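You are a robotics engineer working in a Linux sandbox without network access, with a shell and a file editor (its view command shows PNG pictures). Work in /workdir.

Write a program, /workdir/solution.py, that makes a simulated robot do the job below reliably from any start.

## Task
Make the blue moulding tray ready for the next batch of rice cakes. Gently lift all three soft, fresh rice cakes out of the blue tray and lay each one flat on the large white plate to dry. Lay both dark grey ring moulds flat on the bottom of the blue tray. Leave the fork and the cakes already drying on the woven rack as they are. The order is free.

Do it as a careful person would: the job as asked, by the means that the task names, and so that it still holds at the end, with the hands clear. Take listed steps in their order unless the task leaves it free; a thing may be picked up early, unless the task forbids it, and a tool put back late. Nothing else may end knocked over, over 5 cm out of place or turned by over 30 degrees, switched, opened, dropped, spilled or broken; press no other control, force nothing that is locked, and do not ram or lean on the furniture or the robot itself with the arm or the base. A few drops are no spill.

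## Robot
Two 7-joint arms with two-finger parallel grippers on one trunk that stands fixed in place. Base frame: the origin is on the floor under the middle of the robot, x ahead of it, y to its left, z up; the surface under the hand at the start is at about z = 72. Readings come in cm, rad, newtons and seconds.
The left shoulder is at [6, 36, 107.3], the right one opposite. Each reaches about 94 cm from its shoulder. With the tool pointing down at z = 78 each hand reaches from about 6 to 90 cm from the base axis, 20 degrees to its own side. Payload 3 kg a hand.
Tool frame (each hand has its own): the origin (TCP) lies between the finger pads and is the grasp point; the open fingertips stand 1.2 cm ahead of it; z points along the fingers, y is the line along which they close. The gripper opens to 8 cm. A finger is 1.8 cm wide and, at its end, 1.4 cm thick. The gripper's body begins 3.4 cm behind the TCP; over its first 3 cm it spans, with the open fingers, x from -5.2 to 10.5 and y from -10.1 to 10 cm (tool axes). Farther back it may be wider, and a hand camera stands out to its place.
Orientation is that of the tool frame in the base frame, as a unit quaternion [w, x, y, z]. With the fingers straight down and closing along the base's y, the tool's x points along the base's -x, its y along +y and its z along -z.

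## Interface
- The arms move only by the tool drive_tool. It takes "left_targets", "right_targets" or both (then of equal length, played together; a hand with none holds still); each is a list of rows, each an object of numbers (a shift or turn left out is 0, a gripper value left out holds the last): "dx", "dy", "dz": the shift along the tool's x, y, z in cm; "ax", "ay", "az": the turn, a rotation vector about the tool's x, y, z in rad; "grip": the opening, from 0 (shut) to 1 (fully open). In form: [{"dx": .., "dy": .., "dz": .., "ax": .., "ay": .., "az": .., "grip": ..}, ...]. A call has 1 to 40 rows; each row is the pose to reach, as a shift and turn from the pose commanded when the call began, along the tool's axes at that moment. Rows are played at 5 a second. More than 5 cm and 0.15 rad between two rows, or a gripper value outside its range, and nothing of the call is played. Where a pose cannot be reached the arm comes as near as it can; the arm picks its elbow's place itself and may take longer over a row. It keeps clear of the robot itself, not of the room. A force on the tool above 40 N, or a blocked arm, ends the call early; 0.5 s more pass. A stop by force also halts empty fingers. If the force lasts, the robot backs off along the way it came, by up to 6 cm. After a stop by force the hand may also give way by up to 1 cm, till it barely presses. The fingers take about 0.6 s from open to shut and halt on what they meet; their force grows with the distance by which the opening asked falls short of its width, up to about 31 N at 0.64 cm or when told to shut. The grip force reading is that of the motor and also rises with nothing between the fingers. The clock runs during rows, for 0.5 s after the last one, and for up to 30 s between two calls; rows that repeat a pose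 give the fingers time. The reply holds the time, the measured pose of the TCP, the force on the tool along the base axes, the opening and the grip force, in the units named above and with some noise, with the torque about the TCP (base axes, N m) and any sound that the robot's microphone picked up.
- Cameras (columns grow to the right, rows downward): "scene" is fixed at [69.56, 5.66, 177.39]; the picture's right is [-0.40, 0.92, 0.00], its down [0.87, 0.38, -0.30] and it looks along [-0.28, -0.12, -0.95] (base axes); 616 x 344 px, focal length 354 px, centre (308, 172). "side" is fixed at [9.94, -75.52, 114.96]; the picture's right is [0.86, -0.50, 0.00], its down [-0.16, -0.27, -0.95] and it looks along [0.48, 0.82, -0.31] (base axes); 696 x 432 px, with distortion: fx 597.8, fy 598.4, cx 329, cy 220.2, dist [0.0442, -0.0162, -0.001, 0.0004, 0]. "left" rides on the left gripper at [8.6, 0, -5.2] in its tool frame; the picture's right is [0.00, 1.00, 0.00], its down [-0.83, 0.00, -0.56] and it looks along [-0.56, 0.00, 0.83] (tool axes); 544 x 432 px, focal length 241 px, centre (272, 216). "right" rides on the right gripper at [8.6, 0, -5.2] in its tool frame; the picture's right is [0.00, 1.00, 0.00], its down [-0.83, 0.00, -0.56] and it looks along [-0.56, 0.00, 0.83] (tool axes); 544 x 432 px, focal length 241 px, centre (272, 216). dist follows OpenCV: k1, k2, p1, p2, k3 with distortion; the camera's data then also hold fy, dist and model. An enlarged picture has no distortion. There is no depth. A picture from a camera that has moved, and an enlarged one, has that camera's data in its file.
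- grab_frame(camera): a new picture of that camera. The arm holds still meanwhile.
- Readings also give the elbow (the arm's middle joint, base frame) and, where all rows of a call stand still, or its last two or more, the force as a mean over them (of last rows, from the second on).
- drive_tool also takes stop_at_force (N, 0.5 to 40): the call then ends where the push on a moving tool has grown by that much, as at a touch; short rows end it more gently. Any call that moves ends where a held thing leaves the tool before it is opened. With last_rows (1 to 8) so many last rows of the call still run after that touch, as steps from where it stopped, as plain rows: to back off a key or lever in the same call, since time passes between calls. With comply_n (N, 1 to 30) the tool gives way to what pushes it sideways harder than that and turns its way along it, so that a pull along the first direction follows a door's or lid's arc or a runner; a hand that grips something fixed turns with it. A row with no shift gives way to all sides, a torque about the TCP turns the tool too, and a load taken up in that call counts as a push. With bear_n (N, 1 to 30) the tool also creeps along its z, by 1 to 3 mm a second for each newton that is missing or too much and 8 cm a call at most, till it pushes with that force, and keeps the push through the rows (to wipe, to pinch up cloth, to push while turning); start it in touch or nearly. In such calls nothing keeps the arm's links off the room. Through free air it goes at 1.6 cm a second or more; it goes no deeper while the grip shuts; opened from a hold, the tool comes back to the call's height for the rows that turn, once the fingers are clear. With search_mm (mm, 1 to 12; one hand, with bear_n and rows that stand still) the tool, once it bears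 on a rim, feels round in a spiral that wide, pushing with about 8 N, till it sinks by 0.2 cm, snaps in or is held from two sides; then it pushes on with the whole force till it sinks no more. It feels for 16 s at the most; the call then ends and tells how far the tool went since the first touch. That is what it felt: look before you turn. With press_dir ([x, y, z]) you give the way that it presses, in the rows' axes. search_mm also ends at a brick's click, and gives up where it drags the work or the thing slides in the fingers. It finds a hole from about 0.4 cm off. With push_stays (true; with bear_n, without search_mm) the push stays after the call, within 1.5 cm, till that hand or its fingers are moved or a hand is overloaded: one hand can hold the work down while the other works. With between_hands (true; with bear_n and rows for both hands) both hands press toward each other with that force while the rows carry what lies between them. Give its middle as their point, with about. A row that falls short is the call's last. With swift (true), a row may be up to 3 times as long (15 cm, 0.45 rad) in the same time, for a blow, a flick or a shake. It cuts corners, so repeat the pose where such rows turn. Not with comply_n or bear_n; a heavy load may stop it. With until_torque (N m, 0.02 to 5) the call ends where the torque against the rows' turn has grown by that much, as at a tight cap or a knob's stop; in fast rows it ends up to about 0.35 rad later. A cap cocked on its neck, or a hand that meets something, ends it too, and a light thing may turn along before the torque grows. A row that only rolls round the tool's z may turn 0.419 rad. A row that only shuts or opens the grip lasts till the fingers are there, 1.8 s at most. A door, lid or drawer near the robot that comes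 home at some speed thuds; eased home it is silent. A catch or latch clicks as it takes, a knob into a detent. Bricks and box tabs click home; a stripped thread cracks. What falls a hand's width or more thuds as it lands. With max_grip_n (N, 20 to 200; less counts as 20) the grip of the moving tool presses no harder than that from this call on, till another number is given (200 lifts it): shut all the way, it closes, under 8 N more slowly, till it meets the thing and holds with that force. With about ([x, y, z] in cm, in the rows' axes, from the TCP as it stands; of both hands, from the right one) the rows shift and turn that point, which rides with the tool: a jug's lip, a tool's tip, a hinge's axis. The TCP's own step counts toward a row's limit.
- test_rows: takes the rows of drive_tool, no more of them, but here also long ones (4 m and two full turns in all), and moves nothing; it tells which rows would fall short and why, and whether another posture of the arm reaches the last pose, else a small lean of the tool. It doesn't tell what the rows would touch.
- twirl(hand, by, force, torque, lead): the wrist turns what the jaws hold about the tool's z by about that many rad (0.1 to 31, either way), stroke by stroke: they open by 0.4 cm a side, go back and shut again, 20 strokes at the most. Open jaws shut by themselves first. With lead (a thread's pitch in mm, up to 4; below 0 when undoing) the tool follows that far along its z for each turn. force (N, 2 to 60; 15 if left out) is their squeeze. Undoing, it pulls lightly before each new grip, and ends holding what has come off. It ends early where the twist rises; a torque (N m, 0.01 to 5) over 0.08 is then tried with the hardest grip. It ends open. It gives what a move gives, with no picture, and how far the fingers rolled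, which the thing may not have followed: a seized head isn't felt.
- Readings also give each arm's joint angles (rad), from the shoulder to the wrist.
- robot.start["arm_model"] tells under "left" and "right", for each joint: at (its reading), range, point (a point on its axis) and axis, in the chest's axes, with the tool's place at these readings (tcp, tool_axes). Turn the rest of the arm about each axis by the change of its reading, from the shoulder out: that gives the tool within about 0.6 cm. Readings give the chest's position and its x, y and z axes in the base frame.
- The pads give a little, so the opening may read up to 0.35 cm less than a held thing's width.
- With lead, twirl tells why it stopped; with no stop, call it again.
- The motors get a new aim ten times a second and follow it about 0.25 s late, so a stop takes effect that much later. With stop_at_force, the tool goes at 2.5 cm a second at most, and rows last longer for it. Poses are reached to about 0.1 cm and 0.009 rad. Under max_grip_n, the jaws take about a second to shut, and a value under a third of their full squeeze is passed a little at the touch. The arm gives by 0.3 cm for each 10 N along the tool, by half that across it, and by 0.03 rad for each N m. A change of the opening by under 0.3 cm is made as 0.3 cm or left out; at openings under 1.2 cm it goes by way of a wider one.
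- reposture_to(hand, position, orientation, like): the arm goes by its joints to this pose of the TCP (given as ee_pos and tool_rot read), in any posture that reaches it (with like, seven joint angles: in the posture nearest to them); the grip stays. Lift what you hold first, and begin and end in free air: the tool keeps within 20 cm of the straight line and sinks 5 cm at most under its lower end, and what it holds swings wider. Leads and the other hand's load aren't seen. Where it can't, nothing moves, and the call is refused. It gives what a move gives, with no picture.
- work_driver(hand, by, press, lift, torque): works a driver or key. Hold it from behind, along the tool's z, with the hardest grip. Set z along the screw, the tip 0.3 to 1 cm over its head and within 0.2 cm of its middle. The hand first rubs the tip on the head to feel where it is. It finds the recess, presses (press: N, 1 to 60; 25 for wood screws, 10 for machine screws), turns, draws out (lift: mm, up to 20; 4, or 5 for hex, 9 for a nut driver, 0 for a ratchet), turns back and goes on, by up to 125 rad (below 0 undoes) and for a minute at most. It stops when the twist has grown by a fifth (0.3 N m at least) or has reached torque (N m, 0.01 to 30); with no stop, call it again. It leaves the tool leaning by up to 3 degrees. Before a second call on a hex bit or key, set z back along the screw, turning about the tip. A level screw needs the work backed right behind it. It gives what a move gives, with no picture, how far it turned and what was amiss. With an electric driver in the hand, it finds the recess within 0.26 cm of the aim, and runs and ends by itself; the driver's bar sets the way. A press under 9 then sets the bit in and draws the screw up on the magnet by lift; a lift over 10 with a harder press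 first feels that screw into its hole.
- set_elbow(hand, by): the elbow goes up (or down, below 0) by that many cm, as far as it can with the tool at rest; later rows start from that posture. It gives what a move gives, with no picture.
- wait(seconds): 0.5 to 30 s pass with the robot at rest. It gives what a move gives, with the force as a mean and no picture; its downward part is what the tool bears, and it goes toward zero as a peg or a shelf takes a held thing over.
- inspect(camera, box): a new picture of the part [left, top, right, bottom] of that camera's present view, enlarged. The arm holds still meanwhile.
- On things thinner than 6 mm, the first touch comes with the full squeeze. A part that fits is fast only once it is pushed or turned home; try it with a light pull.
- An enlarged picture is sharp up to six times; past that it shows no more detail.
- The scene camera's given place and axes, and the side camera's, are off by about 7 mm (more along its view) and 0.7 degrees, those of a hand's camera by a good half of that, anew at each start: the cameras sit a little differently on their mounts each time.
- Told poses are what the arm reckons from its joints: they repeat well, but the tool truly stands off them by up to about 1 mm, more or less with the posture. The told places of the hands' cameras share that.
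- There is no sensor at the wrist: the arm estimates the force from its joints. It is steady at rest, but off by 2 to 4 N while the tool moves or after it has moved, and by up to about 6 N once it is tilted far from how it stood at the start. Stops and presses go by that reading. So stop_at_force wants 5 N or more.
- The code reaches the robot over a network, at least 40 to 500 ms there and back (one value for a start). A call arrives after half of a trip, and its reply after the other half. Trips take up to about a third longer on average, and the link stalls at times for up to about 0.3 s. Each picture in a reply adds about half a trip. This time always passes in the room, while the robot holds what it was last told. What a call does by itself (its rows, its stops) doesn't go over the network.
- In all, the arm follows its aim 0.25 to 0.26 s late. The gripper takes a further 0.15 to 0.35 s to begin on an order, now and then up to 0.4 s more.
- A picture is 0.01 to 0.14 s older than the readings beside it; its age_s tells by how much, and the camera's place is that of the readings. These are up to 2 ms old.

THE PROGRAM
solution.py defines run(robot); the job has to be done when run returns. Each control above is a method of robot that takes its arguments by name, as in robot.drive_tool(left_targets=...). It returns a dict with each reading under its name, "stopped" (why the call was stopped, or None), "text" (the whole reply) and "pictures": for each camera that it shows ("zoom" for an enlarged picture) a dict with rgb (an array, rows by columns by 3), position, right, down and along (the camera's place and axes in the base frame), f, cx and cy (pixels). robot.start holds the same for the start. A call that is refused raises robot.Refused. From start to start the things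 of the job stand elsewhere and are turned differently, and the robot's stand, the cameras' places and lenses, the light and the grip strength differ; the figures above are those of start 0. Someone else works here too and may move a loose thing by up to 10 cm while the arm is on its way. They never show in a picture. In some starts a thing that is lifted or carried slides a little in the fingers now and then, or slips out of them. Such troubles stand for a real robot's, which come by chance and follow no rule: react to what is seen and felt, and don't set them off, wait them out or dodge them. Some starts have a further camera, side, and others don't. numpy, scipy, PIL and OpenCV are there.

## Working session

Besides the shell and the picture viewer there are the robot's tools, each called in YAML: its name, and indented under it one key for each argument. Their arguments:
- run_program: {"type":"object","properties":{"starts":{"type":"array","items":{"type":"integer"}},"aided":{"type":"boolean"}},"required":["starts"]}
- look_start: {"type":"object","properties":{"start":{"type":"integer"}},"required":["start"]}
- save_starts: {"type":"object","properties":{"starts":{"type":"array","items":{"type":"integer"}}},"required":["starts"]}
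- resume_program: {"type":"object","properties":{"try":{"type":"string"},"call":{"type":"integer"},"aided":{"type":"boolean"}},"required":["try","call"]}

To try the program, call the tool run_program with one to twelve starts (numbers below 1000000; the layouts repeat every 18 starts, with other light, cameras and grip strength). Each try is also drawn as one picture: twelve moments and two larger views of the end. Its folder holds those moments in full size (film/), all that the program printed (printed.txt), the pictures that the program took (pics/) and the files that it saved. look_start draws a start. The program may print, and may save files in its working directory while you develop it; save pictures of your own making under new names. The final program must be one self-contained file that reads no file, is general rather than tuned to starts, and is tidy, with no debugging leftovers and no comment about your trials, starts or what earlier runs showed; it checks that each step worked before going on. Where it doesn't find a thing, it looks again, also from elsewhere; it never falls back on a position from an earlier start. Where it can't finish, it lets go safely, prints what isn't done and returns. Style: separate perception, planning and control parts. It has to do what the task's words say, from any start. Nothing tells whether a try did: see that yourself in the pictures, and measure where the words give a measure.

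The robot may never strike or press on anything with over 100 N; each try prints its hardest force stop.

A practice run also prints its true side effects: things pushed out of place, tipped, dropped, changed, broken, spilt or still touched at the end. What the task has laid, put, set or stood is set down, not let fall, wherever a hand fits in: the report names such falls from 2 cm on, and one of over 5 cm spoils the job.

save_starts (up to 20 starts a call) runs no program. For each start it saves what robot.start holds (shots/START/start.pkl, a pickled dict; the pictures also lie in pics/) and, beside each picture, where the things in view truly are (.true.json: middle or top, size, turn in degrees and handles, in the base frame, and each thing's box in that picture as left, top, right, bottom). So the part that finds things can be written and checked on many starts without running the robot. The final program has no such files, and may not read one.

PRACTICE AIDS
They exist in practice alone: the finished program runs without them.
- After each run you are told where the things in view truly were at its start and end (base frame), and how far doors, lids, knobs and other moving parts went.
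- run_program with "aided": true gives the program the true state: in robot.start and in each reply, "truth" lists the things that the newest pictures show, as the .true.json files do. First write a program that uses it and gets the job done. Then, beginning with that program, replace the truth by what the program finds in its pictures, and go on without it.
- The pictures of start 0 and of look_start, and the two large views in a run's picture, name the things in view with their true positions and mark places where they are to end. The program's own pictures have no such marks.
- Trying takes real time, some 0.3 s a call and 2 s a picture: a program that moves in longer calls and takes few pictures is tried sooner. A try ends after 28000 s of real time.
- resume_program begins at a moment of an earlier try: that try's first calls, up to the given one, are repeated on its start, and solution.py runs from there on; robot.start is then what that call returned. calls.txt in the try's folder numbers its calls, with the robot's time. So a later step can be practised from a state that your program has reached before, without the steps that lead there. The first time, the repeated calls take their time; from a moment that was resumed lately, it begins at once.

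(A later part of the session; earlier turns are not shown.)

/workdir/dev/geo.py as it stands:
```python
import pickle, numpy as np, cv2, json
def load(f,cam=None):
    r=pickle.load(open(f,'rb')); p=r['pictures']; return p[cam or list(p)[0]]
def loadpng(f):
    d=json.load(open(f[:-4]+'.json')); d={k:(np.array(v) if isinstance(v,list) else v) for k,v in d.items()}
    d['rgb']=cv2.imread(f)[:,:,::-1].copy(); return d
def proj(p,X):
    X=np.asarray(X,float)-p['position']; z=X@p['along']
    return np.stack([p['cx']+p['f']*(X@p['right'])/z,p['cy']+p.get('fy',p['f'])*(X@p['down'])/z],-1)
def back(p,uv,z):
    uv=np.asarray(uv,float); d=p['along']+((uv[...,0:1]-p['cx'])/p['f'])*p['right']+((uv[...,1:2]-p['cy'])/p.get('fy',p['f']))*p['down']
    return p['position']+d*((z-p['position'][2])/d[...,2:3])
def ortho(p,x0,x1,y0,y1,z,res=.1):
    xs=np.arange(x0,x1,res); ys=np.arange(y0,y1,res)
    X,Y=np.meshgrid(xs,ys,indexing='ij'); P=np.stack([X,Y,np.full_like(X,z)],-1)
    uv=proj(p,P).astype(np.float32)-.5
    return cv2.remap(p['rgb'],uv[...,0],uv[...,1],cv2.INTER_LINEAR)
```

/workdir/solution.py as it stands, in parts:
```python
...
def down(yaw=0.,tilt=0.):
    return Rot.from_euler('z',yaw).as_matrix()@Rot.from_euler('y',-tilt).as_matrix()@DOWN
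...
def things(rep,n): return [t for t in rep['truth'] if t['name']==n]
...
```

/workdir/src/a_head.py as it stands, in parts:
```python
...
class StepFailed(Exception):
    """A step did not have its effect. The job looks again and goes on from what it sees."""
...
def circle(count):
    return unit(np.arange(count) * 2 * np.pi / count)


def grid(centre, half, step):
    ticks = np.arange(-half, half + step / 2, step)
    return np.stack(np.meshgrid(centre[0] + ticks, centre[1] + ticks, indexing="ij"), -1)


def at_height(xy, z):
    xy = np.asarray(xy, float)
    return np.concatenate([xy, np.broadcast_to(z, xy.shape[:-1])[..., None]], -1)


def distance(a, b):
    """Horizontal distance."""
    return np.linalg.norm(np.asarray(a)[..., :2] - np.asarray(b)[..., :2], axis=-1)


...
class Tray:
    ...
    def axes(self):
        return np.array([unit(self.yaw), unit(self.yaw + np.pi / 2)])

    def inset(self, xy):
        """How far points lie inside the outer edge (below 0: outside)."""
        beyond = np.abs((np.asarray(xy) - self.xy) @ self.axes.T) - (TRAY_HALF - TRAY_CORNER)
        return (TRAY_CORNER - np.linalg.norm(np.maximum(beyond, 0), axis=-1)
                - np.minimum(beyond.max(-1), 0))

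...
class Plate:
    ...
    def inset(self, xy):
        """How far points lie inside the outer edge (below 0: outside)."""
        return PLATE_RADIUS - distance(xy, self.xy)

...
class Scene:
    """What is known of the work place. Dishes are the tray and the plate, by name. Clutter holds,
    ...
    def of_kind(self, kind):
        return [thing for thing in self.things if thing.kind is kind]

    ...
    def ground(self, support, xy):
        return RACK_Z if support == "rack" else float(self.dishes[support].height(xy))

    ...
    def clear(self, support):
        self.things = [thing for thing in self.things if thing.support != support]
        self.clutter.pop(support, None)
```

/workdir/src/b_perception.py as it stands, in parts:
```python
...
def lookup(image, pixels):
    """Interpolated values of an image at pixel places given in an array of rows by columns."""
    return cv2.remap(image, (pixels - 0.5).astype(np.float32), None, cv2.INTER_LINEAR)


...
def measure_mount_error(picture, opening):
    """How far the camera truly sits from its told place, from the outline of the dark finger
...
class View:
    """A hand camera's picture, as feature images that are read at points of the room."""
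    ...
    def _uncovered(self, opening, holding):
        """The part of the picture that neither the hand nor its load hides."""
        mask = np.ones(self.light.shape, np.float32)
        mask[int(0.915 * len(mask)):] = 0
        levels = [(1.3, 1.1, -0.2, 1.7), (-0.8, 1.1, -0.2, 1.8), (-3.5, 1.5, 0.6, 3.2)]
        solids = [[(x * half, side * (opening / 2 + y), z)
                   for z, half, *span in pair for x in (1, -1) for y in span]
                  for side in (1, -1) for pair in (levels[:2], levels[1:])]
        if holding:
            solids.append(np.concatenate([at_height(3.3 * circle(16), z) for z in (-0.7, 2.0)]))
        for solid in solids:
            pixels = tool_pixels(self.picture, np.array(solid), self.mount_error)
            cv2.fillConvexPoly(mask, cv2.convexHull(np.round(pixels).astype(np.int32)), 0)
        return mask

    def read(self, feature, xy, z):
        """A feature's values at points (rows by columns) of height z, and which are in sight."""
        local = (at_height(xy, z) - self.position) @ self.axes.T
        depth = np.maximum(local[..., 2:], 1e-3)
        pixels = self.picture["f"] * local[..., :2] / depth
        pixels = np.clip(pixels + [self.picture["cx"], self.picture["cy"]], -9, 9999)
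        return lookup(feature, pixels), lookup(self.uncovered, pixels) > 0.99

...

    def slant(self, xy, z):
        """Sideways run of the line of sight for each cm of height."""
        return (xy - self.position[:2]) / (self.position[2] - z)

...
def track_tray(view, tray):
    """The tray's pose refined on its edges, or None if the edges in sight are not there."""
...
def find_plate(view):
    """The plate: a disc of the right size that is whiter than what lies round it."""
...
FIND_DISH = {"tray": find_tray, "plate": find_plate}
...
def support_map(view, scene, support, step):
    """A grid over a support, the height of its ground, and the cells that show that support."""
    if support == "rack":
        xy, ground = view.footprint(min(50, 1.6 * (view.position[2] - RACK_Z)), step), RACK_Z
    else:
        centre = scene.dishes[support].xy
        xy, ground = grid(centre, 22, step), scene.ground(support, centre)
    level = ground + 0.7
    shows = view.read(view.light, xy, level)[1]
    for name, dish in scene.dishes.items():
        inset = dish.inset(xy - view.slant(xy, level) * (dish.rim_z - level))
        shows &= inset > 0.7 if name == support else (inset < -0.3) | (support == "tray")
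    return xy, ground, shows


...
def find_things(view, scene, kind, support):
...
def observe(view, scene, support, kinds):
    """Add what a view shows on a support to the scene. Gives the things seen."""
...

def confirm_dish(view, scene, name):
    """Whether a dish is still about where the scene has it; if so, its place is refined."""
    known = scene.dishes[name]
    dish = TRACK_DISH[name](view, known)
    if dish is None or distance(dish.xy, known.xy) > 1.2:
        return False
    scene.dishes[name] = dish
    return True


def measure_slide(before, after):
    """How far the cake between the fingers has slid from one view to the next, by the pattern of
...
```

```bash
cd /workdir && python3 - <<'EOF'
s=open('/workdir/src/b_perception.py').read()
a=s.index('    def read(self'); b=s.index('    def slant(')
s=s[:a]+'''    def pixels(self, points):
        local = (points - self.position) @ self.axes.T
        pixels = self.picture["f"] * local[..., :2] / np.maximum(local[..., 2:], 1e-3)
        return np.clip(pixels + [self.picture["cx"], self.picture["cy"]], 0, self.light.shape[::-1])

    def sees(self, points):
        """Which points of the room are in sight."""
        columns, rows = np.moveaxis(self.pixels(points).astype(int), -1, 0)
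        return np.pad(self.uncovered, (0, 1))[rows, columns] > 0

    def read(self, feature, xy, z):
        """A feature's values at points (rows by columns) of height z, and which are in sight."""
        points = at_height(xy, z)
        return lookup(feature, self.pixels(points)), self.sees(points)

'''+s[b:]
s=s.replace('''        mask = np.ones(self.light.shape, np.float32)
        mask[int(0.915 * len(mask)):] = 0
''','''        mask = np.zeros(self.light.shape, np.uint8)
        mask[2:int(0.915 * len(mask)), 2:-2] = 1
''')
s=s.replace("shows = view.read(view.light, xy, level)[1]","shows = view.sees(at_height(xy, level))")
open('/workdir/src/b_perception.py','w').write(s)
EOF
cat > src/c_planning.py <<'EOF'
# ------------------------------------------------------------------------------ planning

CARRY_Z = 80.3
FLOOR_GAP = 0.15
TILTS = [(0, 0), (0, 0.06), (0, -0.06), (0.06, 0), (0.14, 0), (-0.06, 0), (-0.06, 0.06),
         (-0.06, -0.06), (-0.15, 0), (-0.25, 0), (-0.35, 0), (-0.45, 0), (-0.55, 0), (-0.65, 0)]
RAISES = [0.0, 0.4]
CROWDING_COSTS = {0.2: 12.0, 0.6: 2.5, 1.0: 1.0, 1.6: 0.4}
HIGHEST_COST = 14.0


@dataclass
class Pose:
    """A pose of the TCP. Its angles are heading, pitch and roll. With all three 0 the fingers
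    point down and the camera looks ahead; a pitch below 0 raises the camera."""
    position: np.ndarray
    angles: np.ndarray

    def raised(self, by):
        return Pose(self.position + [0, 0, by], self.angles)

    def aloft(self):
        """The pose itself, or straight above it at the height at which things are carried."""
        return self.raised(max(CARRY_Z - self.position[2], 0))


def rotation(angles):
    return Rotation.from_euler("ZYX", np.multiply(angles, [1, -1, 1])).as_matrix() * [-1, 1, -1]


def shoulder(side):
    return SHOULDER * [1, SIDES[side], 1]


def middle_heading(side, position):
    """The heading in the middle of the range through which the wrist can turn at a place."""
    offset = position - shoulder(side)
    return np.arctan2(offset[..., 1], offset[..., 0]) - SIDES[side] * WRIST_TURN_MIDDLE


def reachable(side, position, angles):
    along = rotation(angles)[..., 2]
    offset = position - shoulder(side)
    aside = offset - along * (offset * along).sum(-1, keepdims=True)
    aside /= np.linalg.norm(aside, axis=-1, keepdims=True)
    stretch = np.linalg.norm(offset - WRIST_BACK * along - WRIST_ASIDE * aside, axis=-1)
    return ((WRIST_REACH[0] < stretch) & (stretch < WRIST_REACH[1])
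            & (np.abs(angles[..., 0] - middle_heading(side, position)) < WRIST_TURN))


def camera_pose(xy, z, pitch):
    """The pose that puts the hand's camera at a place."""
    angles = np.array([0.0, pitch, 0.0])
    return Pose(at_height(xy, z) - rotation(angles) @ CAMERA_PLACE, angles)


def park_pose(side):
    return Pose(np.array([45.0, 45.0 * SIDES[side], 105.0]), np.zeros(3))


def hand_outline(narrow, wide):
    """Points on the underside of the hand, with the fingers anywhere between two openings."""
    def slab(x_range, y_range, z, step):
        ticks = [np.linspace(low, high, int(np.ceil((high - low) / step)) + 1)
                 for low, high in (x_range, y_range)]
        return at_height(list(product(*ticks)), z)

    finger = np.concatenate([slab((-half, half), (narrow / 2, wide / 2 + thickness), z, step)
                             for z, half, thickness, step in
                             ((1.2, 0.9, 1.4, 0.5), (-0.4, 1.0, 1.9, 1.0), (-1.9, 1.3, 2.6, 1.0))])
    return np.concatenate([finger, finger * [1, -1, 1], slab((-5.2, 3.5), (-10.1, 10.1), -3.4, 1.2),
                           slab((3.5, 10.5), (-2.5, 2.5), -3.4, 1.2)])


class Terrain:
    """A height map of all that the hand could meet round a place."""
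    HALF, STEP = 30, 0.2

    def __init__(self, scene, centre, without=None):
        xy = grid(centre, self.HALF, self.STEP)
        self.corner = xy[0, 0]
        height = np.full(xy.shape[:2], RACK_Z)
        for dish in scene.dishes.values():
            height = np.maximum(height, np.where(dish.inset(xy) > 0, dish.height(xy), 0))
        for thing in scene.things:
            if thing is not without:
                covered = distance(xy, thing.xy) < thing.kind.radius
                height[covered] = np.maximum(height[covered], thing.ground + thing.kind.height)
        for points in scene.clutter.values():
            np.maximum.at(height, self._cells(points), points[:, 2])
        self.widened = {}
        for margin in CROWDING_COSTS:
            size = 2 * round(margin / self.STEP) + 1
            disc = cv2.getStructuringElement(cv2.MORPH_ELLIPSE, (size, size))
            self.widened[margin] = cv2.dilate(height, disc)

    def _cells(self, points):
        cells = np.round((points[..., :2] - self.corner) / self.STEP).astype(int)
        cells = np.clip(cells, 0, round(2 * self.HALF / self.STEP))
        return cells[..., 0], cells[..., 1]

    def crowding(self, points):
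        """For each set of points, a cost that grows as they come near to anything."""
        cells = self._cells(points)
        return sum(cost * np.clip((self.widened[margin][cells] - points[..., 2]).max(-1) / 0.3, 0, 1)
                   for margin, cost in CROWDING_COSTS.items())


class HandPlanner:
    """Chooses how the hand of one side stands on the ground with its fingers round a place.
    It prefers room, an upright hand, and angles like the given ones. Balks are earlier poses
    that could not be taken; their headings are shunned."""

    def __init__(self, side, terrain, narrow, wide, like, balks):
        self.side, self.terrain, self.balks = side, terrain, balks
        options = np.array([(heading, *tilt, lift) for heading, tilt, lift in
                            product(np.arange(-4.5, 4.6, 0.15), TILTS, RAISES)])
        costs = np.abs(options - [*like, 0]) @ [0.12, 5.0, 5.0, 3.0]
        order = np.argsort(costs)
        self.angles, self.raises, self.costs = options[order, :3], options[order, 3], costs[order]
        turns = rotation(self.angles)
        self.outlines = hand_outline(narrow, wide) @ turns.transpose(0, 2, 1)
        self.offsets = -0.55 * turns[..., 2]
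        self.offsets[:, 2] = FLOOR_GAP + self.raises - self.outlines[..., 2].min(1)

    def best(self, xy, ground):
        """The cheapest pose and its cost; None and infinity where there is none."""
        positions = at_height(xy, ground) + self.offsets
        costs = self.costs.copy()
        for balk in self.balks:
            if distance(balk.position, xy) < 2:
                costs += 4 * (np.abs(np.sin(self.angles[:, 0] - balk.angles[0])) < 0.4)
        options = np.flatnonzero(reachable(self.side, positions, self.angles))
        pose, least = None, HIGHEST_COST
        for batch in np.split(options, range(60, len(options), 60)):
            if not len(batch) or self.costs[batch[0]] >= least:
                break
            totals = costs[batch] + self.terrain.crowding(self.outlines[batch] + positions[batch, None])
            if totals.min() < least:
                chosen = batch[totals.argmin()]
                pose, least = Pose(positions[chosen], self.angles[chosen]), totals.min()
        return pose, least if pose else np.inf


def plan_grasp(scene, thing, side, heading, balks):
    """The pose in which to take a thing, and its cost."""
    terrain = Terrain(scene, thing.xy, without=thing)
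    planner = HandPlanner(side, terrain, 2 * thing.kind.radius, thing.kind.approach,
                          (heading, 0, 0), balks)
    return planner.best(thing.xy, thing.ground)


def spot_options(scene, kind):
    """Places in the destination where a thing could lie flat, and a cost for each."""
    dish = scene.dishes[kind.destination]
    if kind is CAKE:
        radii = np.array([2.0, 3.7, 4.2, 4.9])
        spots = (dish.xy + radii[:, None, None] * circle(18)).reshape(-1, 2)
        return spots, np.repeat([0.0, 0.0, 0.5, 4.0], 18)
    spots = dish.xy + grid((0, 0), 10, 2.5).reshape(-1, 2) @ dish.axes
    spots = spots[dish.inset(spots) > dish.floor_inset + kind.radius + 1.0]
    return spots, 0.05 * distance(spots, dish.xy)


def gap_cost(gap):
    """The cost of a gap between a laid thing and its neighbour."""
    return np.interp(gap, [0.1, 0.5, 1.3, 3.0], [4 * HIGHEST_COST, 3.0, 0.3, 0.0])


def plan_set_down(scene, kind, side, like, balks):
    """The pose in which to lay a thing down so that room is left for those still to come."""
    dish, laid = scene.dishes[kind.destination], scene.on(kind.destination)
    spots, costs = spot_options(scene, kind)
    for thing in laid:
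        costs = costs + gap_cost(distance(spots, thing.xy) - kind.radius - thing.kind.radius)
    clutter = scene.clutter.get(kind.destination, [])
    if len(clutter):
        costs = costs + gap_cost(distance(spots[:, None], clutter).min(1) - kind.radius - 0.3)
    spots, costs = spots[costs < HIGHEST_COST], costs[costs < HIGHEST_COST]
    planner = HandPlanner(side, Terrain(scene, dish.xy), kind.release - 1.4, kind.release, like, balks)
    plans = [planner.best(spot, scene.ground(kind.destination, spot)) for spot in spots]
    costs = costs + [cost for _, cost in plans]
    if not np.isfinite(costs).any():
        raise StepFailed(f"no free place in reach for a {kind.name}")
    costs = np.minimum(costs, 3 * HIGHEST_COST)
    to_come = np.clip(kind.count - sum(thing.kind is kind for thing in laid), 1, len(spots))
    sets = np.array(list(combinations(range(len(spots)), to_come)))
    totals = costs[sets].sum(1)
    for first, second in combinations(sets.T, 2):
        totals += gap_cost(distance(spots[first], spots[second]) - 2 * kind.radius)
    chosen = [plans[index][0] for index in sets[totals.argmin()] if plans[index][0]]
    return min(chosen, key=lambda pose: (pose.angles[1], -distance(pose.position, shoulder(side))))


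def lies_well(scene, thing):
    """Whether a thing lies on the level floor of its destination, and on nothing else."""
    if thing.support != thing.kind.destination:
        return False
    dish = scene.dishes[thing.support]
    overhang = 0.9 if thing.kind is CAKE else 0.2
    return (dish.inset(thing.xy) > dish.floor_inset + thing.kind.radius - overhang
            and all(distance(thing.xy, other.xy) > 0.85 * (thing.kind.radius + other.kind.radius)
                    for other in scene.on(thing.support) if other is not thing))


def nearer_side(*places):
    return min(SIDES, key=lambda side: distance(np.array(places), shoulder(side)).max())


def eased_path(poses, step, turn):
    """Poses along straight legs that start and end gently, at most step and turn apart."""
    knots = np.array([[*pose.position, *pose.angles] for pose in poses])
    legs = np.diff(knots, axis=0)
    efforts = np.maximum(np.linalg.norm(legs[:, :3], axis=1) / step,
                         np.abs(legs[:, 3:]).sum(1) / turn)
    marks = np.concatenate([[0], np.cumsum(efforts + 1e-6)])
    speeds = np.ones(int(np.ceil(marks[-1])) + 3)
    for count, share in enumerate((0.25, 0.5, 0.75)[:len(speeds) // 2]):
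        speeds[[count, -1 - count]] = share
    samples = np.cumsum(speeds) * marks[-1] / speeds.sum()
    rows = np.column_stack([np.interp(samples, marks, column) for column in knots.T])
    return [Pose(row[:3], row[3:]) for row in rows]


EOF
cat > src/d_control.py <<'EOF'
# ------------------------------------------------------------------------------- control

FREE, LOADED, CAREFUL, CREEP = (4.0, 0.13), (1.8, 0.1), (0.5, 0.03), (0.15, 0.03)
ROWS_PER_CALL, TURN_PER_CALL = 40, 2.6
TOUCH_FORCE, BUMP_FORCE, GRIP_FORCE = 5, 10, 20


class Arm:
    """One arm with its gripper and its camera. Paces are (cm, rad) for each row."""

    def __init__(self, robot, side):
        self.robot, self.side, self.readings = robot, side, robot.start
        self.mount_errors = []
        self.load = None

    @property
    def pose(self):
        position = np.array(self.readings[f"{self.side}_ee_pos"], float)
        turn = Rotation.from_quat(np.roll(self.readings[f"{self.side}_tool_rot"], -1)).as_matrix()
        angles = Rotation.from_matrix(turn * [-1, 1, -1]).as_euler("ZYX") * [1, -1, 1]
        middle = middle_heading(self.side, position)
        angles[0] = middle + (angles[0] - middle + np.pi) % (2 * np.pi) - np.pi
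        return Pose(position, angles)

    @property
    def opening(self):
        return self.readings[f"{self.side}_width"]

    def look(self):
        picture = self.robot.grab_frame(camera=self.side)["pictures"][self.side]
        if self.opening > FULL_OPENING - 0.15 and len(self.mount_errors) < 4:
            self.mount_errors.append(measure_mount_error(picture, FULL_OPENING))
        mount_error = max(self.mount_errors, key=lambda entry: entry[1], default=[np.zeros(3)])[0]
        return View(picture, mount_error, self.opening, self.load is not None)

    def _drive(self, rows, **options):
        self.readings = self.robot.drive_tool(**{f"{self.side}_targets": rows}, **options)
        return not self.readings["stopped"]

    def follow(self, poses, pace, **options):
        """Go through the poses. False if the robot ended the move early."""
        path = eased_path([self.pose, *poses], *pace)
        while path:
            start, rows = self.pose, []
            into_tool = rotation(start.angles).T
            while path and len(rows) < ROWS_PER_CALL and (
                    not rows or np.abs(path[0].angles - start.angles).sum() < TURN_PER_CALL):
                pose = path.pop(0)
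                shift = into_tool @ (pose.position - start.position)
                turn = Rotation.from_matrix(into_tool @ rotation(pose.angles)).as_rotvec()
                rows.append(dict(zip(("dx", "dy", "dz", "ax", "ay", "az"), map(float, [*shift, *turn]))))
            if not self._drive(rows, **options):
                return False
        return True

    def travel(self, goal):
        """Go to a pose in free air, over all that stands on the work top."""
        arrived = self.follow([self.pose.aloft(), goal.aloft()], LOADED if self.load else FREE)
        if not arrived or np.linalg.norm(self.pose.position - goal.aloft().position) > 1.5:
            raise StepFailed(f"the {self.side} hand did not get to where it was sent")

    def rise(self, by):
        return self.follow([self.pose.raised(by)], CAREFUL)

    def touch_down(self, goal):
        """Lower the hand onto the ground at a pose. False if it met something well above that."""
        self.follow([goal.raised(1.2)], CAREFUL, stop_at_force=BUMP_FORCE)
        for _ in range(2):
            self.follow([goal.raised(-0.7)], CREEP, stop_at_force=TOUCH_FORCE)
            if self.pose.position[2] < goal.position[2] + 0.6:
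                return True
        return False

    def set_opening(self, width):
        self._drive([{"grip": width / FULL_OPENING}] * 2, max_grip_n=GRIP_FORCE)


EOF
cat > src/e_job.py <<'EOF'
# ----------------------------------------------------------------------------------- job

SURVEY_Z = 112.0
FIRST_LOOKS = [((55, -3), -0.1), ((35, -5), -0.35)]
FURTHER_LOOKS = [((62, -14), -0.1), ((35, 7), -0.35), ((35, -17), -0.35), ((26, -5), -0.45),
                 ((60, 14), -0.2), ((48, -5), -0.45)]
SPARE_TRIES = 6


class Job:
    def __init__(self, robot):
        self.arms = {side: Arm(robot, side) for side in SIDES}
        self.arm = self.arms["left"]
        self.scene = Scene()
        self.drying = None
        self.left_lying = None
        self.balks = []
        self.grip_view = None

    def use(self, side):
        """Work with this arm; the other one is parked first."""
        if side != self.arm.side:
            self.arm.travel(park_pose(self.arm.side))
            self.arm = self.arms[side]

    def survey(self):
        """Look over the whole work place, from further places while something is missing."""
        views = []
        looks = sorted(FIRST_LOOKS, key=lambda look: distance(look[0], self.arm.pose.position))
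        for xy, pitch in looks + FURTHER_LOOKS:
            pose = camera_pose(xy, SURVEY_Z, pitch)
            if not reachable(self.arm.side, pose.position, pose.angles):
                self.use(nearer_side(xy))
            self.arm.travel(pose)
            views.append(self.arm.look())
            if len(views) >= len(FIRST_LOOKS):
                self.scene = read_scene(views, self.drying)
                if not missing(self.scene):
                    break
        if self.drying is None:
            self.drying = self.scene.clutter["rack"]

    def waiting(self):
        """The things still to be laid. One that has fallen is laid anew, wherever it lies."""
        def fell(thing):
            return self.left_lying is not None and all(
                distance(thing.xy, other.xy) > 1.5 for other in self.left_lying)

        return [thing for thing in self.scene.things if thing.kind.destination in self.scene.dishes
                and (fell(thing) or not lies_well(self.scene, thing))]

    def choose(self, things):
        """The thing that is easiest to take, the side that takes it, and the pose."""
        choices = []
        for thing in things:
            side = nearer_side(thing.xy, self.scene.dishes[thing.kind.destination].xy)
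            rest = replace(self.scene, things=[t for t in self.scene.things if t is not thing])
            set_down = plan_set_down(rest, thing.kind, side, (0, 0, 0), self.balks)
            pose, cost = plan_grasp(self.scene, thing, side, set_down.angles[0], self.balks)
            choices.append((cost, thing, side, pose))
        _, thing, side, pose = min(choices, key=lambda choice: choice[0])
        if pose is None:
            raise StepFailed(f"no way to take a {thing.kind.name}")
        return thing, side, pose

    def approach(self, thing, pose):
        """Bring the hand above a thing and look closely. Gives the thing as seen, and the grasp."""
        for _ in range(3):
            self.arm.travel(pose)
            view = self.arm.look()
            seen = [other for other in observe(view, self.scene, thing.support, [thing.kind])
                    if distance(other.xy, thing.xy) < 1.5]
            if not seen:
                raise StepFailed(f"the {thing.kind.name} is not where it was")
            thing, hover = seen[0], pose
            pose, _ = plan_grasp(self.scene, thing, self.arm.side, hover.angles[0], self.balks)
            if pose is None:
                raise StepFailed(f"no way to take the {thing.kind.name}")
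            if np.abs(pose.angles - hover.angles).sum() < 0.5:
                break
        return thing, pose

    def lower(self, pose):
        self.arm.travel(pose)
        if not self.arm.touch_down(pose):
            self.balks.append(pose)
            raise StepFailed("the hand met something on its way down")

    def take(self, thing, pose):
        arm, kind = self.arm, thing.kind
        arm.set_opening(kind.approach)
        self.lower(pose)
        arm.rise(FLOOR_GAP)
        self.scene.things.remove(thing)
        for hold in (kind.hold, kind.hold - 0.35) if kind is CAKE else (kind.hold,):
            arm.set_opening(hold)
            arm.load = kind
            self.grip_view = arm.look()
            arm.rise(1.6)
            if self.holds(arm.look(), most_slide=0.8):
                return
            arm.rise(-1.6)
        self.balks.append(pose)
        raise StepFailed(f"the {kind.name} did not come up with the hand")

    def holds(self, view, most_slide=1.5):
        """Whether the load is still in the hand: a ring keeps it open, a cake is seen in it."""
        if self.arm.load is RING:
            return self.arm.opening > RING.radius
        slide, self.grip_view = measure_slide(self.grip_view, view), view
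        return slide is not None and slide < most_slide

    def carry_to(self, pose):
        """Carry the load to a pose and look from there."""
        kind, arrived = self.arm.load, True
        try:
            self.arm.travel(pose)
        except StepFailed:
            arrived = False
        view = self.arm.look()
        if not self.holds(view):
            self.arm.load, self.left_lying = None, list(self.scene.things)
            raise StepFailed(f"the {kind.name} slipped out of the hand")
        return view if arrived else None

    def find_again(self, name, view):
        """Find a dish that has been moved, and what lies in it, with the load in the hand."""
        known = len(self.scene.on(name))
        poses = [self.arm.pose.raised(9)] + [camera_pose(xy, SURVEY_Z, pitch) for xy, pitch in
                                             sorted(FIRST_LOOKS + FURTHER_LOOKS, key=lambda look:
                                                    distance(look[0], self.scene.dishes[name].xy))]
        poses = [pose for pose in poses if reachable(self.arm.side, pose.position, pose.angles)]
        while True:
            dish = view and FIND_DISH[name](view)
            if dish:
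                self.scene.dishes[name] = dish
                self.scene.clear(name)
                if len(observe(view, self.scene, name, (CAKE, RING))) >= known:
                    return
            if not poses:
                raise StepFailed(f"the {name} is not to be found")
            view = self.carry_to(poses.pop(0))

    def lay(self, like):
        """Carry the load to its destination, look there, and set it down."""
        arm, kind = self.arm, self.arm.load
        for _ in range(6):
            hover = plan_set_down(self.scene, kind, arm.side, like, self.balks)
            view = self.carry_to(hover)
            if view is None:
                continue
            if not confirm_dish(view, self.scene, kind.destination):
                self.find_again(kind.destination, view)
                continue
            observe(view, self.scene, kind.destination, [kind])
            like = (hover.angles[0], *like[1:])
            pose = plan_set_down(self.scene, kind, arm.side, like, self.balks)
            self.lower(pose)
            self.left_lying = None
            return
        raise StepFailed(f"the {kind.name} could not be brought to the {kind.destination}")

    def let_go(self, origin):
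        """Open the hand and raise it. A load that is not on the ground goes back to its origin."""
        arm = self.arm
        if arm.load:
            if origin:
                arm.follow([arm.pose.aloft(), origin.aloft()], LOADED)
                arm.touch_down(origin)
            arm.set_opening(arm.load.release)
            arm.load = None
        arm.follow([arm.pose.raised(2.5)], CAREFUL)
        arm.follow([arm.pose.aloft()], LOADED)
        arm.set_opening(FULL_OPENING)

    def transfer(self, things):
        thing, side, pose = self.choose(things)
        self.use(side)
        thing, pose = self.approach(thing, pose)
        origin = None
        try:
            self.take(thing, pose)
            origin = pose
            self.lay(pose.angles)
            origin = None
        finally:
            self.let_go(origin)

    def work(self):
        self.use("right")
        tries = {kind: kind.count + SPARE_TRIES for kind in (CAKE, RING)}
        while True:
            self.survey()
            waiting = [thing for thing in self.waiting() if tries[thing.kind]]
            if not waiting:
                return
            kind = CAKE if any(thing.kind is CAKE for thing in waiting) else RING
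            tries[kind] -= 1
            try:
                self.transfer([thing for thing in waiting if thing.kind is kind])
            except StepFailed as failure:
                print(f"Looking again: {failure}.")

    def shortcomings(self):
        return ([f"{name} not found" for name in missing(self.scene)]
                + [f"a {thing.kind.name} does not lie well in the {thing.kind.destination}"
                   for thing in self.scene.things if not lies_well(self.scene, thing)])


def run(robot):
    job = Job(robot)
    try:
        job.work()
        job.arm.travel(park_pose(job.arm.side))
    except (StepFailed, robot.Refused) as failure:
        print(f"Stopped: {failure}.")
    shortcomings = job.shortcomings()
    print("Not done: " + "; ".join(shortcomings) + "." if shortcomings else
          "Done: the cakes lie on the plate and the rings in the tray.")
EOF
python3 - <<'EOF'
s=open('/workdir/src/b_perception.py').read()
a=s.index('def confirm_dish(')
s=s[:a]+'''def read_scene(views, drying):
    """The scene that some views show. Drying holds the points of the cakes that were on the rack
    at the outset; any other cake there is a fresh one that has strayed."""
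    scene = Scene()
    for name, find in FIND_DISH.items():
        dish = next(filter(None, map(find, views)), None)
        if dish:
            scene.dishes[name] = dish
    for view in views:
        for name in scene.dishes:
            observe(view, scene, name, (CAKE, RING))
        observe(view, scene, "rack", [RING])
    if drying is not None and len(drying) and len(scene.of_kind(CAKE)) < CAKE.count:
        for view in views:
            scene.add([cake for cake in find_things(view, scene, CAKE, "rack")
                       if distance(drying, cake.xy).min() > CAKE.radius])
    scene.things = [thing for kind in (CAKE, RING) for thing in
                    sorted(scene.of_kind(kind), key=lambda thing: -thing.match)[:kind.count]]
    return scene


def missing(scene):
    """The names of what the job needs and the scene lacks."""
    return ([name for name in FIND_DISH if name not in scene.dishes]
            + [kind.name for kind in (CAKE, RING) if len(scene.of_kind(kind)) < kind.count])


'''+s[a:]
open('/workdir/src/b_perception.py','w').write(s)
EOF
cat > dev/build.sh <<'EOF'
#!/bin/bash
# build.sh [dev-hook files...]: final file when no hook is given
cd /workdir
if [ $# -eq 0 ]; then cat src/[a-e]_*.py | grep -v '# DEV$' > solution.py; else cat src/[a-e]_*.py "$@" > solution.py; fi
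python3 -m pyflakes solution.py 2>/dev/null; python3 -c "import ast;ast.parse(open('solution.py').read())"; wc -l solution.py
EOF
chmod +x dev/build.sh
cat > dev/tp.py <<'EOF'
import sys,glob,time; sys.path.insert(0,'dev')
import geo,pickle,numpy as np
exec(''.join(open(f).read() for f in sorted(glob.glob('src/[a-e]_*.py'))))
np.set_printoptions(precision=2,suppress=True,linewidth=200)
err={}
def cmp(tag,found,truth):
    if not len(found): print('   none',tag); return
    for f in found:
        d=min((f-np.array(t[:2]) for t in truth),key=np.linalg.norm)
        if np.linalg.norm(d)>1: print('   FAR',tag,f,d)
        else: err.setdefault(tag,[]).append(d)
for d in sorted(glob.glob('runs/005_start*')):
    R={n:pickle.load(open(f'{d}/{n}.pkl','rb')) for n in ('rfar','rnear','rcake','rplate','lfar','lring0','lring1','lnear')}
    P={n:list(r['pictures'].values())[0] for n,r in R.items()}
    me={h:measure_mount_error(P[h+'far'],8.) for h in 'rl'}
    V={n:View(p,me[n[0]][0],8.) for n,p in P.items()}
    T=lambda n,name:[t.get('centre',t.get('top')) for t in R[n]['truth'] if t['name']==name]
    print(d)
    for h in 'lr':
        t0=time.time(); sc=read_scene([V[h+'far'],V[h+'near']],None); t1=time.time()
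        if missing(sc): print('  missing',missing(sc))
        cmp('tray',[sc.dishes['tray'].xy],T(h+'near','blue tray')); cmp('plate',[sc.dishes['plate'].xy],T(h+'far','dinner plate'))
        cmp('cake',[t.xy for t in sc.of_kind(CAKE)],T(h+'near','fresh rice cake')); cmp('ring',[t.xy for t in sc.of_kind(RING)],T(h+'far','ring mould'))
    t=track_tray(V['rcake'],sc.dishes['tray']); cmp('traytrack',[t.xy] if t else [],T('rcake','blue tray'))
    t=find_plate(V['rplate']); cmp('platelow',[t.xy] if t else [],T('rplate','dinner plate'))
    print('  clutter',{k:len(v) for k,v in sc.clutter.items()},'match',np.array([t.match for t in sc.things]),round(t1-t0,1))
    t0=time.time()
    for th in sc.things:
        side=nearer_side(th.xy,sc.dishes[th.kind.destination].xy)
        p,c=plan_grasp(sc,th,side,0,[]); print('   ',th.kind.name,side,p and p.position,p and p.angles,round(c,2))
    t1=time.time()
    try: p=plan_set_down(sc,CAKE,'right',(0,0,0),[]); print('    set',sc.dishes['plate'].xy,p.position,p.angles,round(t1-t0,1),round(time.time()-t1,1))
    except StepFailed as e: print(e)
for k,v in err.items(): v=np.array(v); print(k,len(v),'mean',v.mean(0),'sd',v.std(0),'max',np.abs(v).max(0))
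EOF
python3 dev/tp.py
```

```text
runs/005_start19
  clutter {'tray': 914, 'plate': 780, 'rack': 69195} match [1.   1.   0.98 1.   1.  ] 0.6
    rice cake right [ 39.44 -14.93  73.97] [ 0.    0.   -0.06] 0.3
    rice cake right [38.49 -4.82 73.7 ] [0. 0. 0.] 0.0
    rice cake right [ 33.41 -12.89  73.7 ] [-1.05  0.    0.  ] 0.53
    ring mould left [75.52 10.91 73.35] [-0.6  0.   0. ] 0.07
    ring mould right [53.99 -1.92 73.7 ] [ 0.   -0.06 -0.06] 0.6
    set [ 75.08 -11.41] [ 78.55 -12.7   74.4 ] [-0.45  0.    0.06] 0.2 0.4
runs/005_start20
  clutter {'tray': 1038, 'plate': 485, 'rack': 65606} match [1.  1.  1.  1.  0.6] 0.6
    rice cake right [34.49 -6.86 73.7 ] [2.1 0.  0. ] 0.65
    rice cake right [28.44 -4.91 74.02] [ 0.   -0.06  0.06] 0.6
    rice cake right [ 29.49 -15.06  73.75] [ 0.   -0.06  0.  ] 0.3
    ring mould left [59.05 13.09 74.04] [-0.75 -0.55  0.  ] 8.31
    ring mould left None None inf
    set [77.08 -8.59] [75.26 -5.37 74.4 ] [1.95 0.   0.06] 0.2 0.3
runs/005_start21
  clutter {'tray': 934, 'plate': 666, 'rack': 70690} match [1.   1.   1.   1.   0.67] 0.6
    rice cake right [38.17 -8.1  73.7 ] [-1.05  0.    0.  ] 0.53
    rice cake right [43.21  0.01 73.7 ] [0. 0. 0.] 0.0
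    rice cake right [ 44.18 -10.1   73.97] [ 0.    0.   -0.06] 0.3
    ring mould left [65.66 12.61 74.04] [-2.7  -0.55  0.  ] 8.17
    ring mould left [79.78 13.58 73.35] [-0.6  0.   0. ] 0.07
    set [ 74.07 -11.76] [ 77.53 -13.05  74.4 ] [-0.6   0.    0.06] 0.2 0.4
runs/005_start23
  clutter {'tray': 1282, 'plate': 1276, 'rack': 67238} match [1.   1.   1.   0.75 0.56] 0.6
    rice cake right [40.07 -3.7  73.7 ] [-0.9  0.   0. ] 0.51
    rice cake right [33.97 -1.73 74.02] [ 0.   -0.06  0.06] 0.6
    rice cake right [ 35.04 -11.99  73.75] [ 0.   -0.06  0.  ] 0.3
    ring mould left [58.02 11.87 73.7 ] [ 0.45 -0.06  0.06] 0.65
    ring mould left [75.41 13.67 73.35] [-0.45  0.    0.  ] 1.45
    set [ 90.88 -12.16] [87.39 -9.38 74.84] [ 2.85 -0.55  0.  ] 0.2 0.1
runs/005_start25
  clutter {'tray': 850, 'plate': 184, 'rack': 66306} match [1.   1.   1.   1.   0.92] 0.7
    rice cake right [ 34.79 -12.71  73.7 ] [-1.05  0.    0.  ] 0.53
    rice cake right [ 40.86 -14.66  73.97] [ 0.    0.   -0.06] 0.3
    rice cake right [39.78 -4.59 73.7 ] [0. 0. 0.] 0.0
    ring mould right [54.48 -1.55 73.7 ] [-0.3  -0.06 -0.06] 0.64
    ring mould left [72.03 10.2  73.35] [-1.05  0.    0.  ] 0.13
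    set [ 74.34 -12.56] [ 77.82 -13.79  74.4 ] [-0.15  0.   -0.06] 0.2 0.5
runs/005_start26
  clutter {'tray': 845, 'plate': 827, 'rack': 64376} match [1.   1.   0.98 1.   0.58] 0.6
    rice cake right [ 42.57 -15.44  73.7 ] [-1.35  0.    0.  ] 0.16
    rice cake right [ 34.31 -11.25  73.7 ] [0.6 0.  0. ] 0.48
    rice cake right [ 33.59 -18.19  73.97] [-1.05  0.   -0.06] 0.43
    ring mould left None None inf
    ring mould left None None inf
    set [77.66 -8.17] [81.13 -9.47 74.4 ] [-0.3   0.    0.06] 0.2 0.3
runs/005_start27
  clutter {'tray': 850, 'plate': 246, 'rack': 62685} match [1. 1. 1. 1. 1.] 0.6
    rice cake right [38.4   5.04 73.7 ] [0. 0. 0.] 0.0
    rice cake right [33.31 -3.09 73.7 ] [-0.9  0.   0. ] 0.51
    rice cake right [39.38 -5.07 73.97] [ 0.    0.   -0.06] 0.3
    ring mould left None None inf
    ring mould left None None inf
    set [69.74 -4.74] [73.44 -4.78 74.4 ] [-0.15  0.    0.06] 0.2 0.4
runs/005_start29
  clutter {'tray': 883, 'plate': 453, 'rack': 71227} match [1.   1.   1.   1.   0.98] 0.7
    rice cake right [34.54 -2.57 74.02] [ 1.95 -0.06  0.06] 1.23
    rice cake right [41.03  4.39 73.7 ] [-0.15  0.    0.  ] 0.02
    rice cake right [40.08 -5.72 73.97] [ 0.    0.   -0.06] 0.3
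    ring mould left None None inf
    ring mould left None None inf
    set [73.92 -3.07] [76.74 -0.74 74.45] [ 3.75 -0.06 -0.06] 0.2 0.4
runs/005_start30
  clutter {'tray': 903, 'plate': 1114, 'rack': 67136} match [1.   1.   1.   0.79 0.52] 0.7
    rice cake right [34.68  2.58 73.7 ] [2.1 0.  0. ] 0.65
    rice cake right [28.64  4.64 74.02] [ 0.   -0.06  0.06] 0.6
    rice cake right [29.56 -5.48 73.75] [ 0.   -0.06  0.  ] 0.3
    ring mould left [55.45  8.27 73.65] [1.2  0.   0.06] 0.84
    ring mould left [72.52 13.28 73.35] [-0.75  0.    0.  ] 1.49
    set [ 79.07 -13.2 ] [ 82.53 -14.49  74.4 ] [-0.6   0.    0.06] 0.2 0.3
runs/005_start31
  clutter {'tray': 891, 'plate': 1278, 'rack': 67675} match [1. 1. 1. 1. 1.] 0.7
    rice cake right [32.45 -4.39 73.97] [0.6  0.   0.06] 0.37
    rice cake right [41.13 -9.16 73.97] [-0.45  0.   -0.06] 0.35
    rice cake right [ 30.47 -10.42  74.02] [ 1.5  -0.06  0.06] 0.78
    ring mould left [51.34 17.11 73.65] [-2.25  0.    0.06] 0.97
    ring mould left [67.81 14.26 74.05] [ 0.75 -0.65  0.  ] 8.44
    set [76.4  -8.32] [79.88 -9.58 74.15] [2.7 0.  0. ] 0.2 0.3
runs/005_start34
  clutter {'tray': 866, 'plate': 447, 'rack': 68292} match [1.   1.   1.   1.   0.79] 0.7
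    rice cake right [38.42 -5.24 73.7 ] [0. 0. 0.] 0.0
    rice cake right [ 33.31 -13.33  73.7 ] [-1.05  0.    0.  ] 0.53
    rice cake right [ 39.35 -15.32  73.97] [ 0.    0.   -0.06] 0.3
    ring mould right [53.49 -4.57 73.7 ] [-0.15 -0.06 -0.06] 0.62
    ring mould left [69.45  9.62 73.35] [-1.2  0.   0. ] 0.14
    set [ 72.8  -12.23] [ 76.27 -10.94  74.4 ] [ 0.45  0.   -0.06] 0.2 0.4
runs/005_start35
  clutter {'tray': 917, 'plate': 85, 'rack': 71147} match [1.   1.   1.   1.   0.85] 0.6
    rice cake right [38.41  0.05 73.7 ] [0. 0. 0.] 0.0
    rice cake right [33.24 -7.96 73.7 ] [-1.05  0.    0.  ] 0.53
    rice cake right [ 39.27 -10.05  73.97] [ 0.    0.   -0.06] 0.3
    ring mould left None None inf
    ring mould left [52.69 13.08 73.7 ] [ 0.   -0.06 -0.06] 0.6
    set [75.34 -9.95] [79.04 -9.99 74.4 ] [-0.15  0.    0.06] 0.2 0.5
tray 24 mean [ 0.01 -0.03] sd [0.12 0.22] max [0.29 0.43]
plate 24 mean [-0.05  0.08] sd [0.18 0.22] max [0.4  0.46]
cake 72 mean [-0.06 -0.03] sd [0.19 0.22] max [0.49 0.63]
ring 48 mean [0.13 0.08] sd [0.24 0.28] max [0.84 0.71]
traytrack 12 mean [0.03 0.05] sd [0.13 0.24] max [0.27 0.39]
platelow 12 mean [ 0.21 -0.01] sd [0.24 0.09] max [0.54 0.16]
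```

```bash
cd /workdir && cat > dev/tc.py <<'EOF'
import sys,glob,time; sys.path.insert(0,'dev')
import geo,pickle,numpy as np
exec(''.join(open(f).read() for f in sorted(glob.glob('src/[a-e]_*.py'))))
ims=[]
for d in sorted(glob.glob('runs/005_start*'))[int(sys.argv[1]):int(sys.argv[2])]:
    R={n:pickle.load(open(f'{d}/{n}.pkl','rb')) for n in ('rfar','rnear')}
    P={n:list(r['pictures'].values())[0] for n,r in R.items()}
    me=measure_mount_error(P['rfar'],8.)
    V={n:View(p,me[0],8.) for n,p in P.items()}
    sc=read_scene([V['rfar'],V['rnear']],None)
    xy=grid((58,8),42,.16)
    im=np.where((xy[...,0]>50)[...,None],V['rfar'].read(P['rfar']['rgb'],xy,73)[0],V['rnear'].read(P['rnear']['rgb'],xy,73)[0]).copy()
    for k,pts in sc.clutter.items():
        ij=np.round((pts[:,:2]-xy[0,0])/.16).astype(int); ij=ij[((ij>=0)&(ij<len(xy))).all(1)]
        im[ij[:,0],ij[:,1],0]=255; im[ij[:,0],ij[:,1],1]//=2
    for t in sc.things:
        c=(t.xy-xy[0,0])/.16; cv2.circle(im,(int(c[1]),int(c[0])),int(t.kind.radius/.16),(255,255,0),1)
    ims.append(im)
while len(ims)%3: ims.append(ims[0]*0)
cv2.imwrite('dev/m.png',np.vstack([np.hstack(ims[i:i+3]) for i in range(0,len(ims),3)])[:,:,::-1])
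EOF
python3 dev/tc.py 2 8
```

```text
(no output)
```

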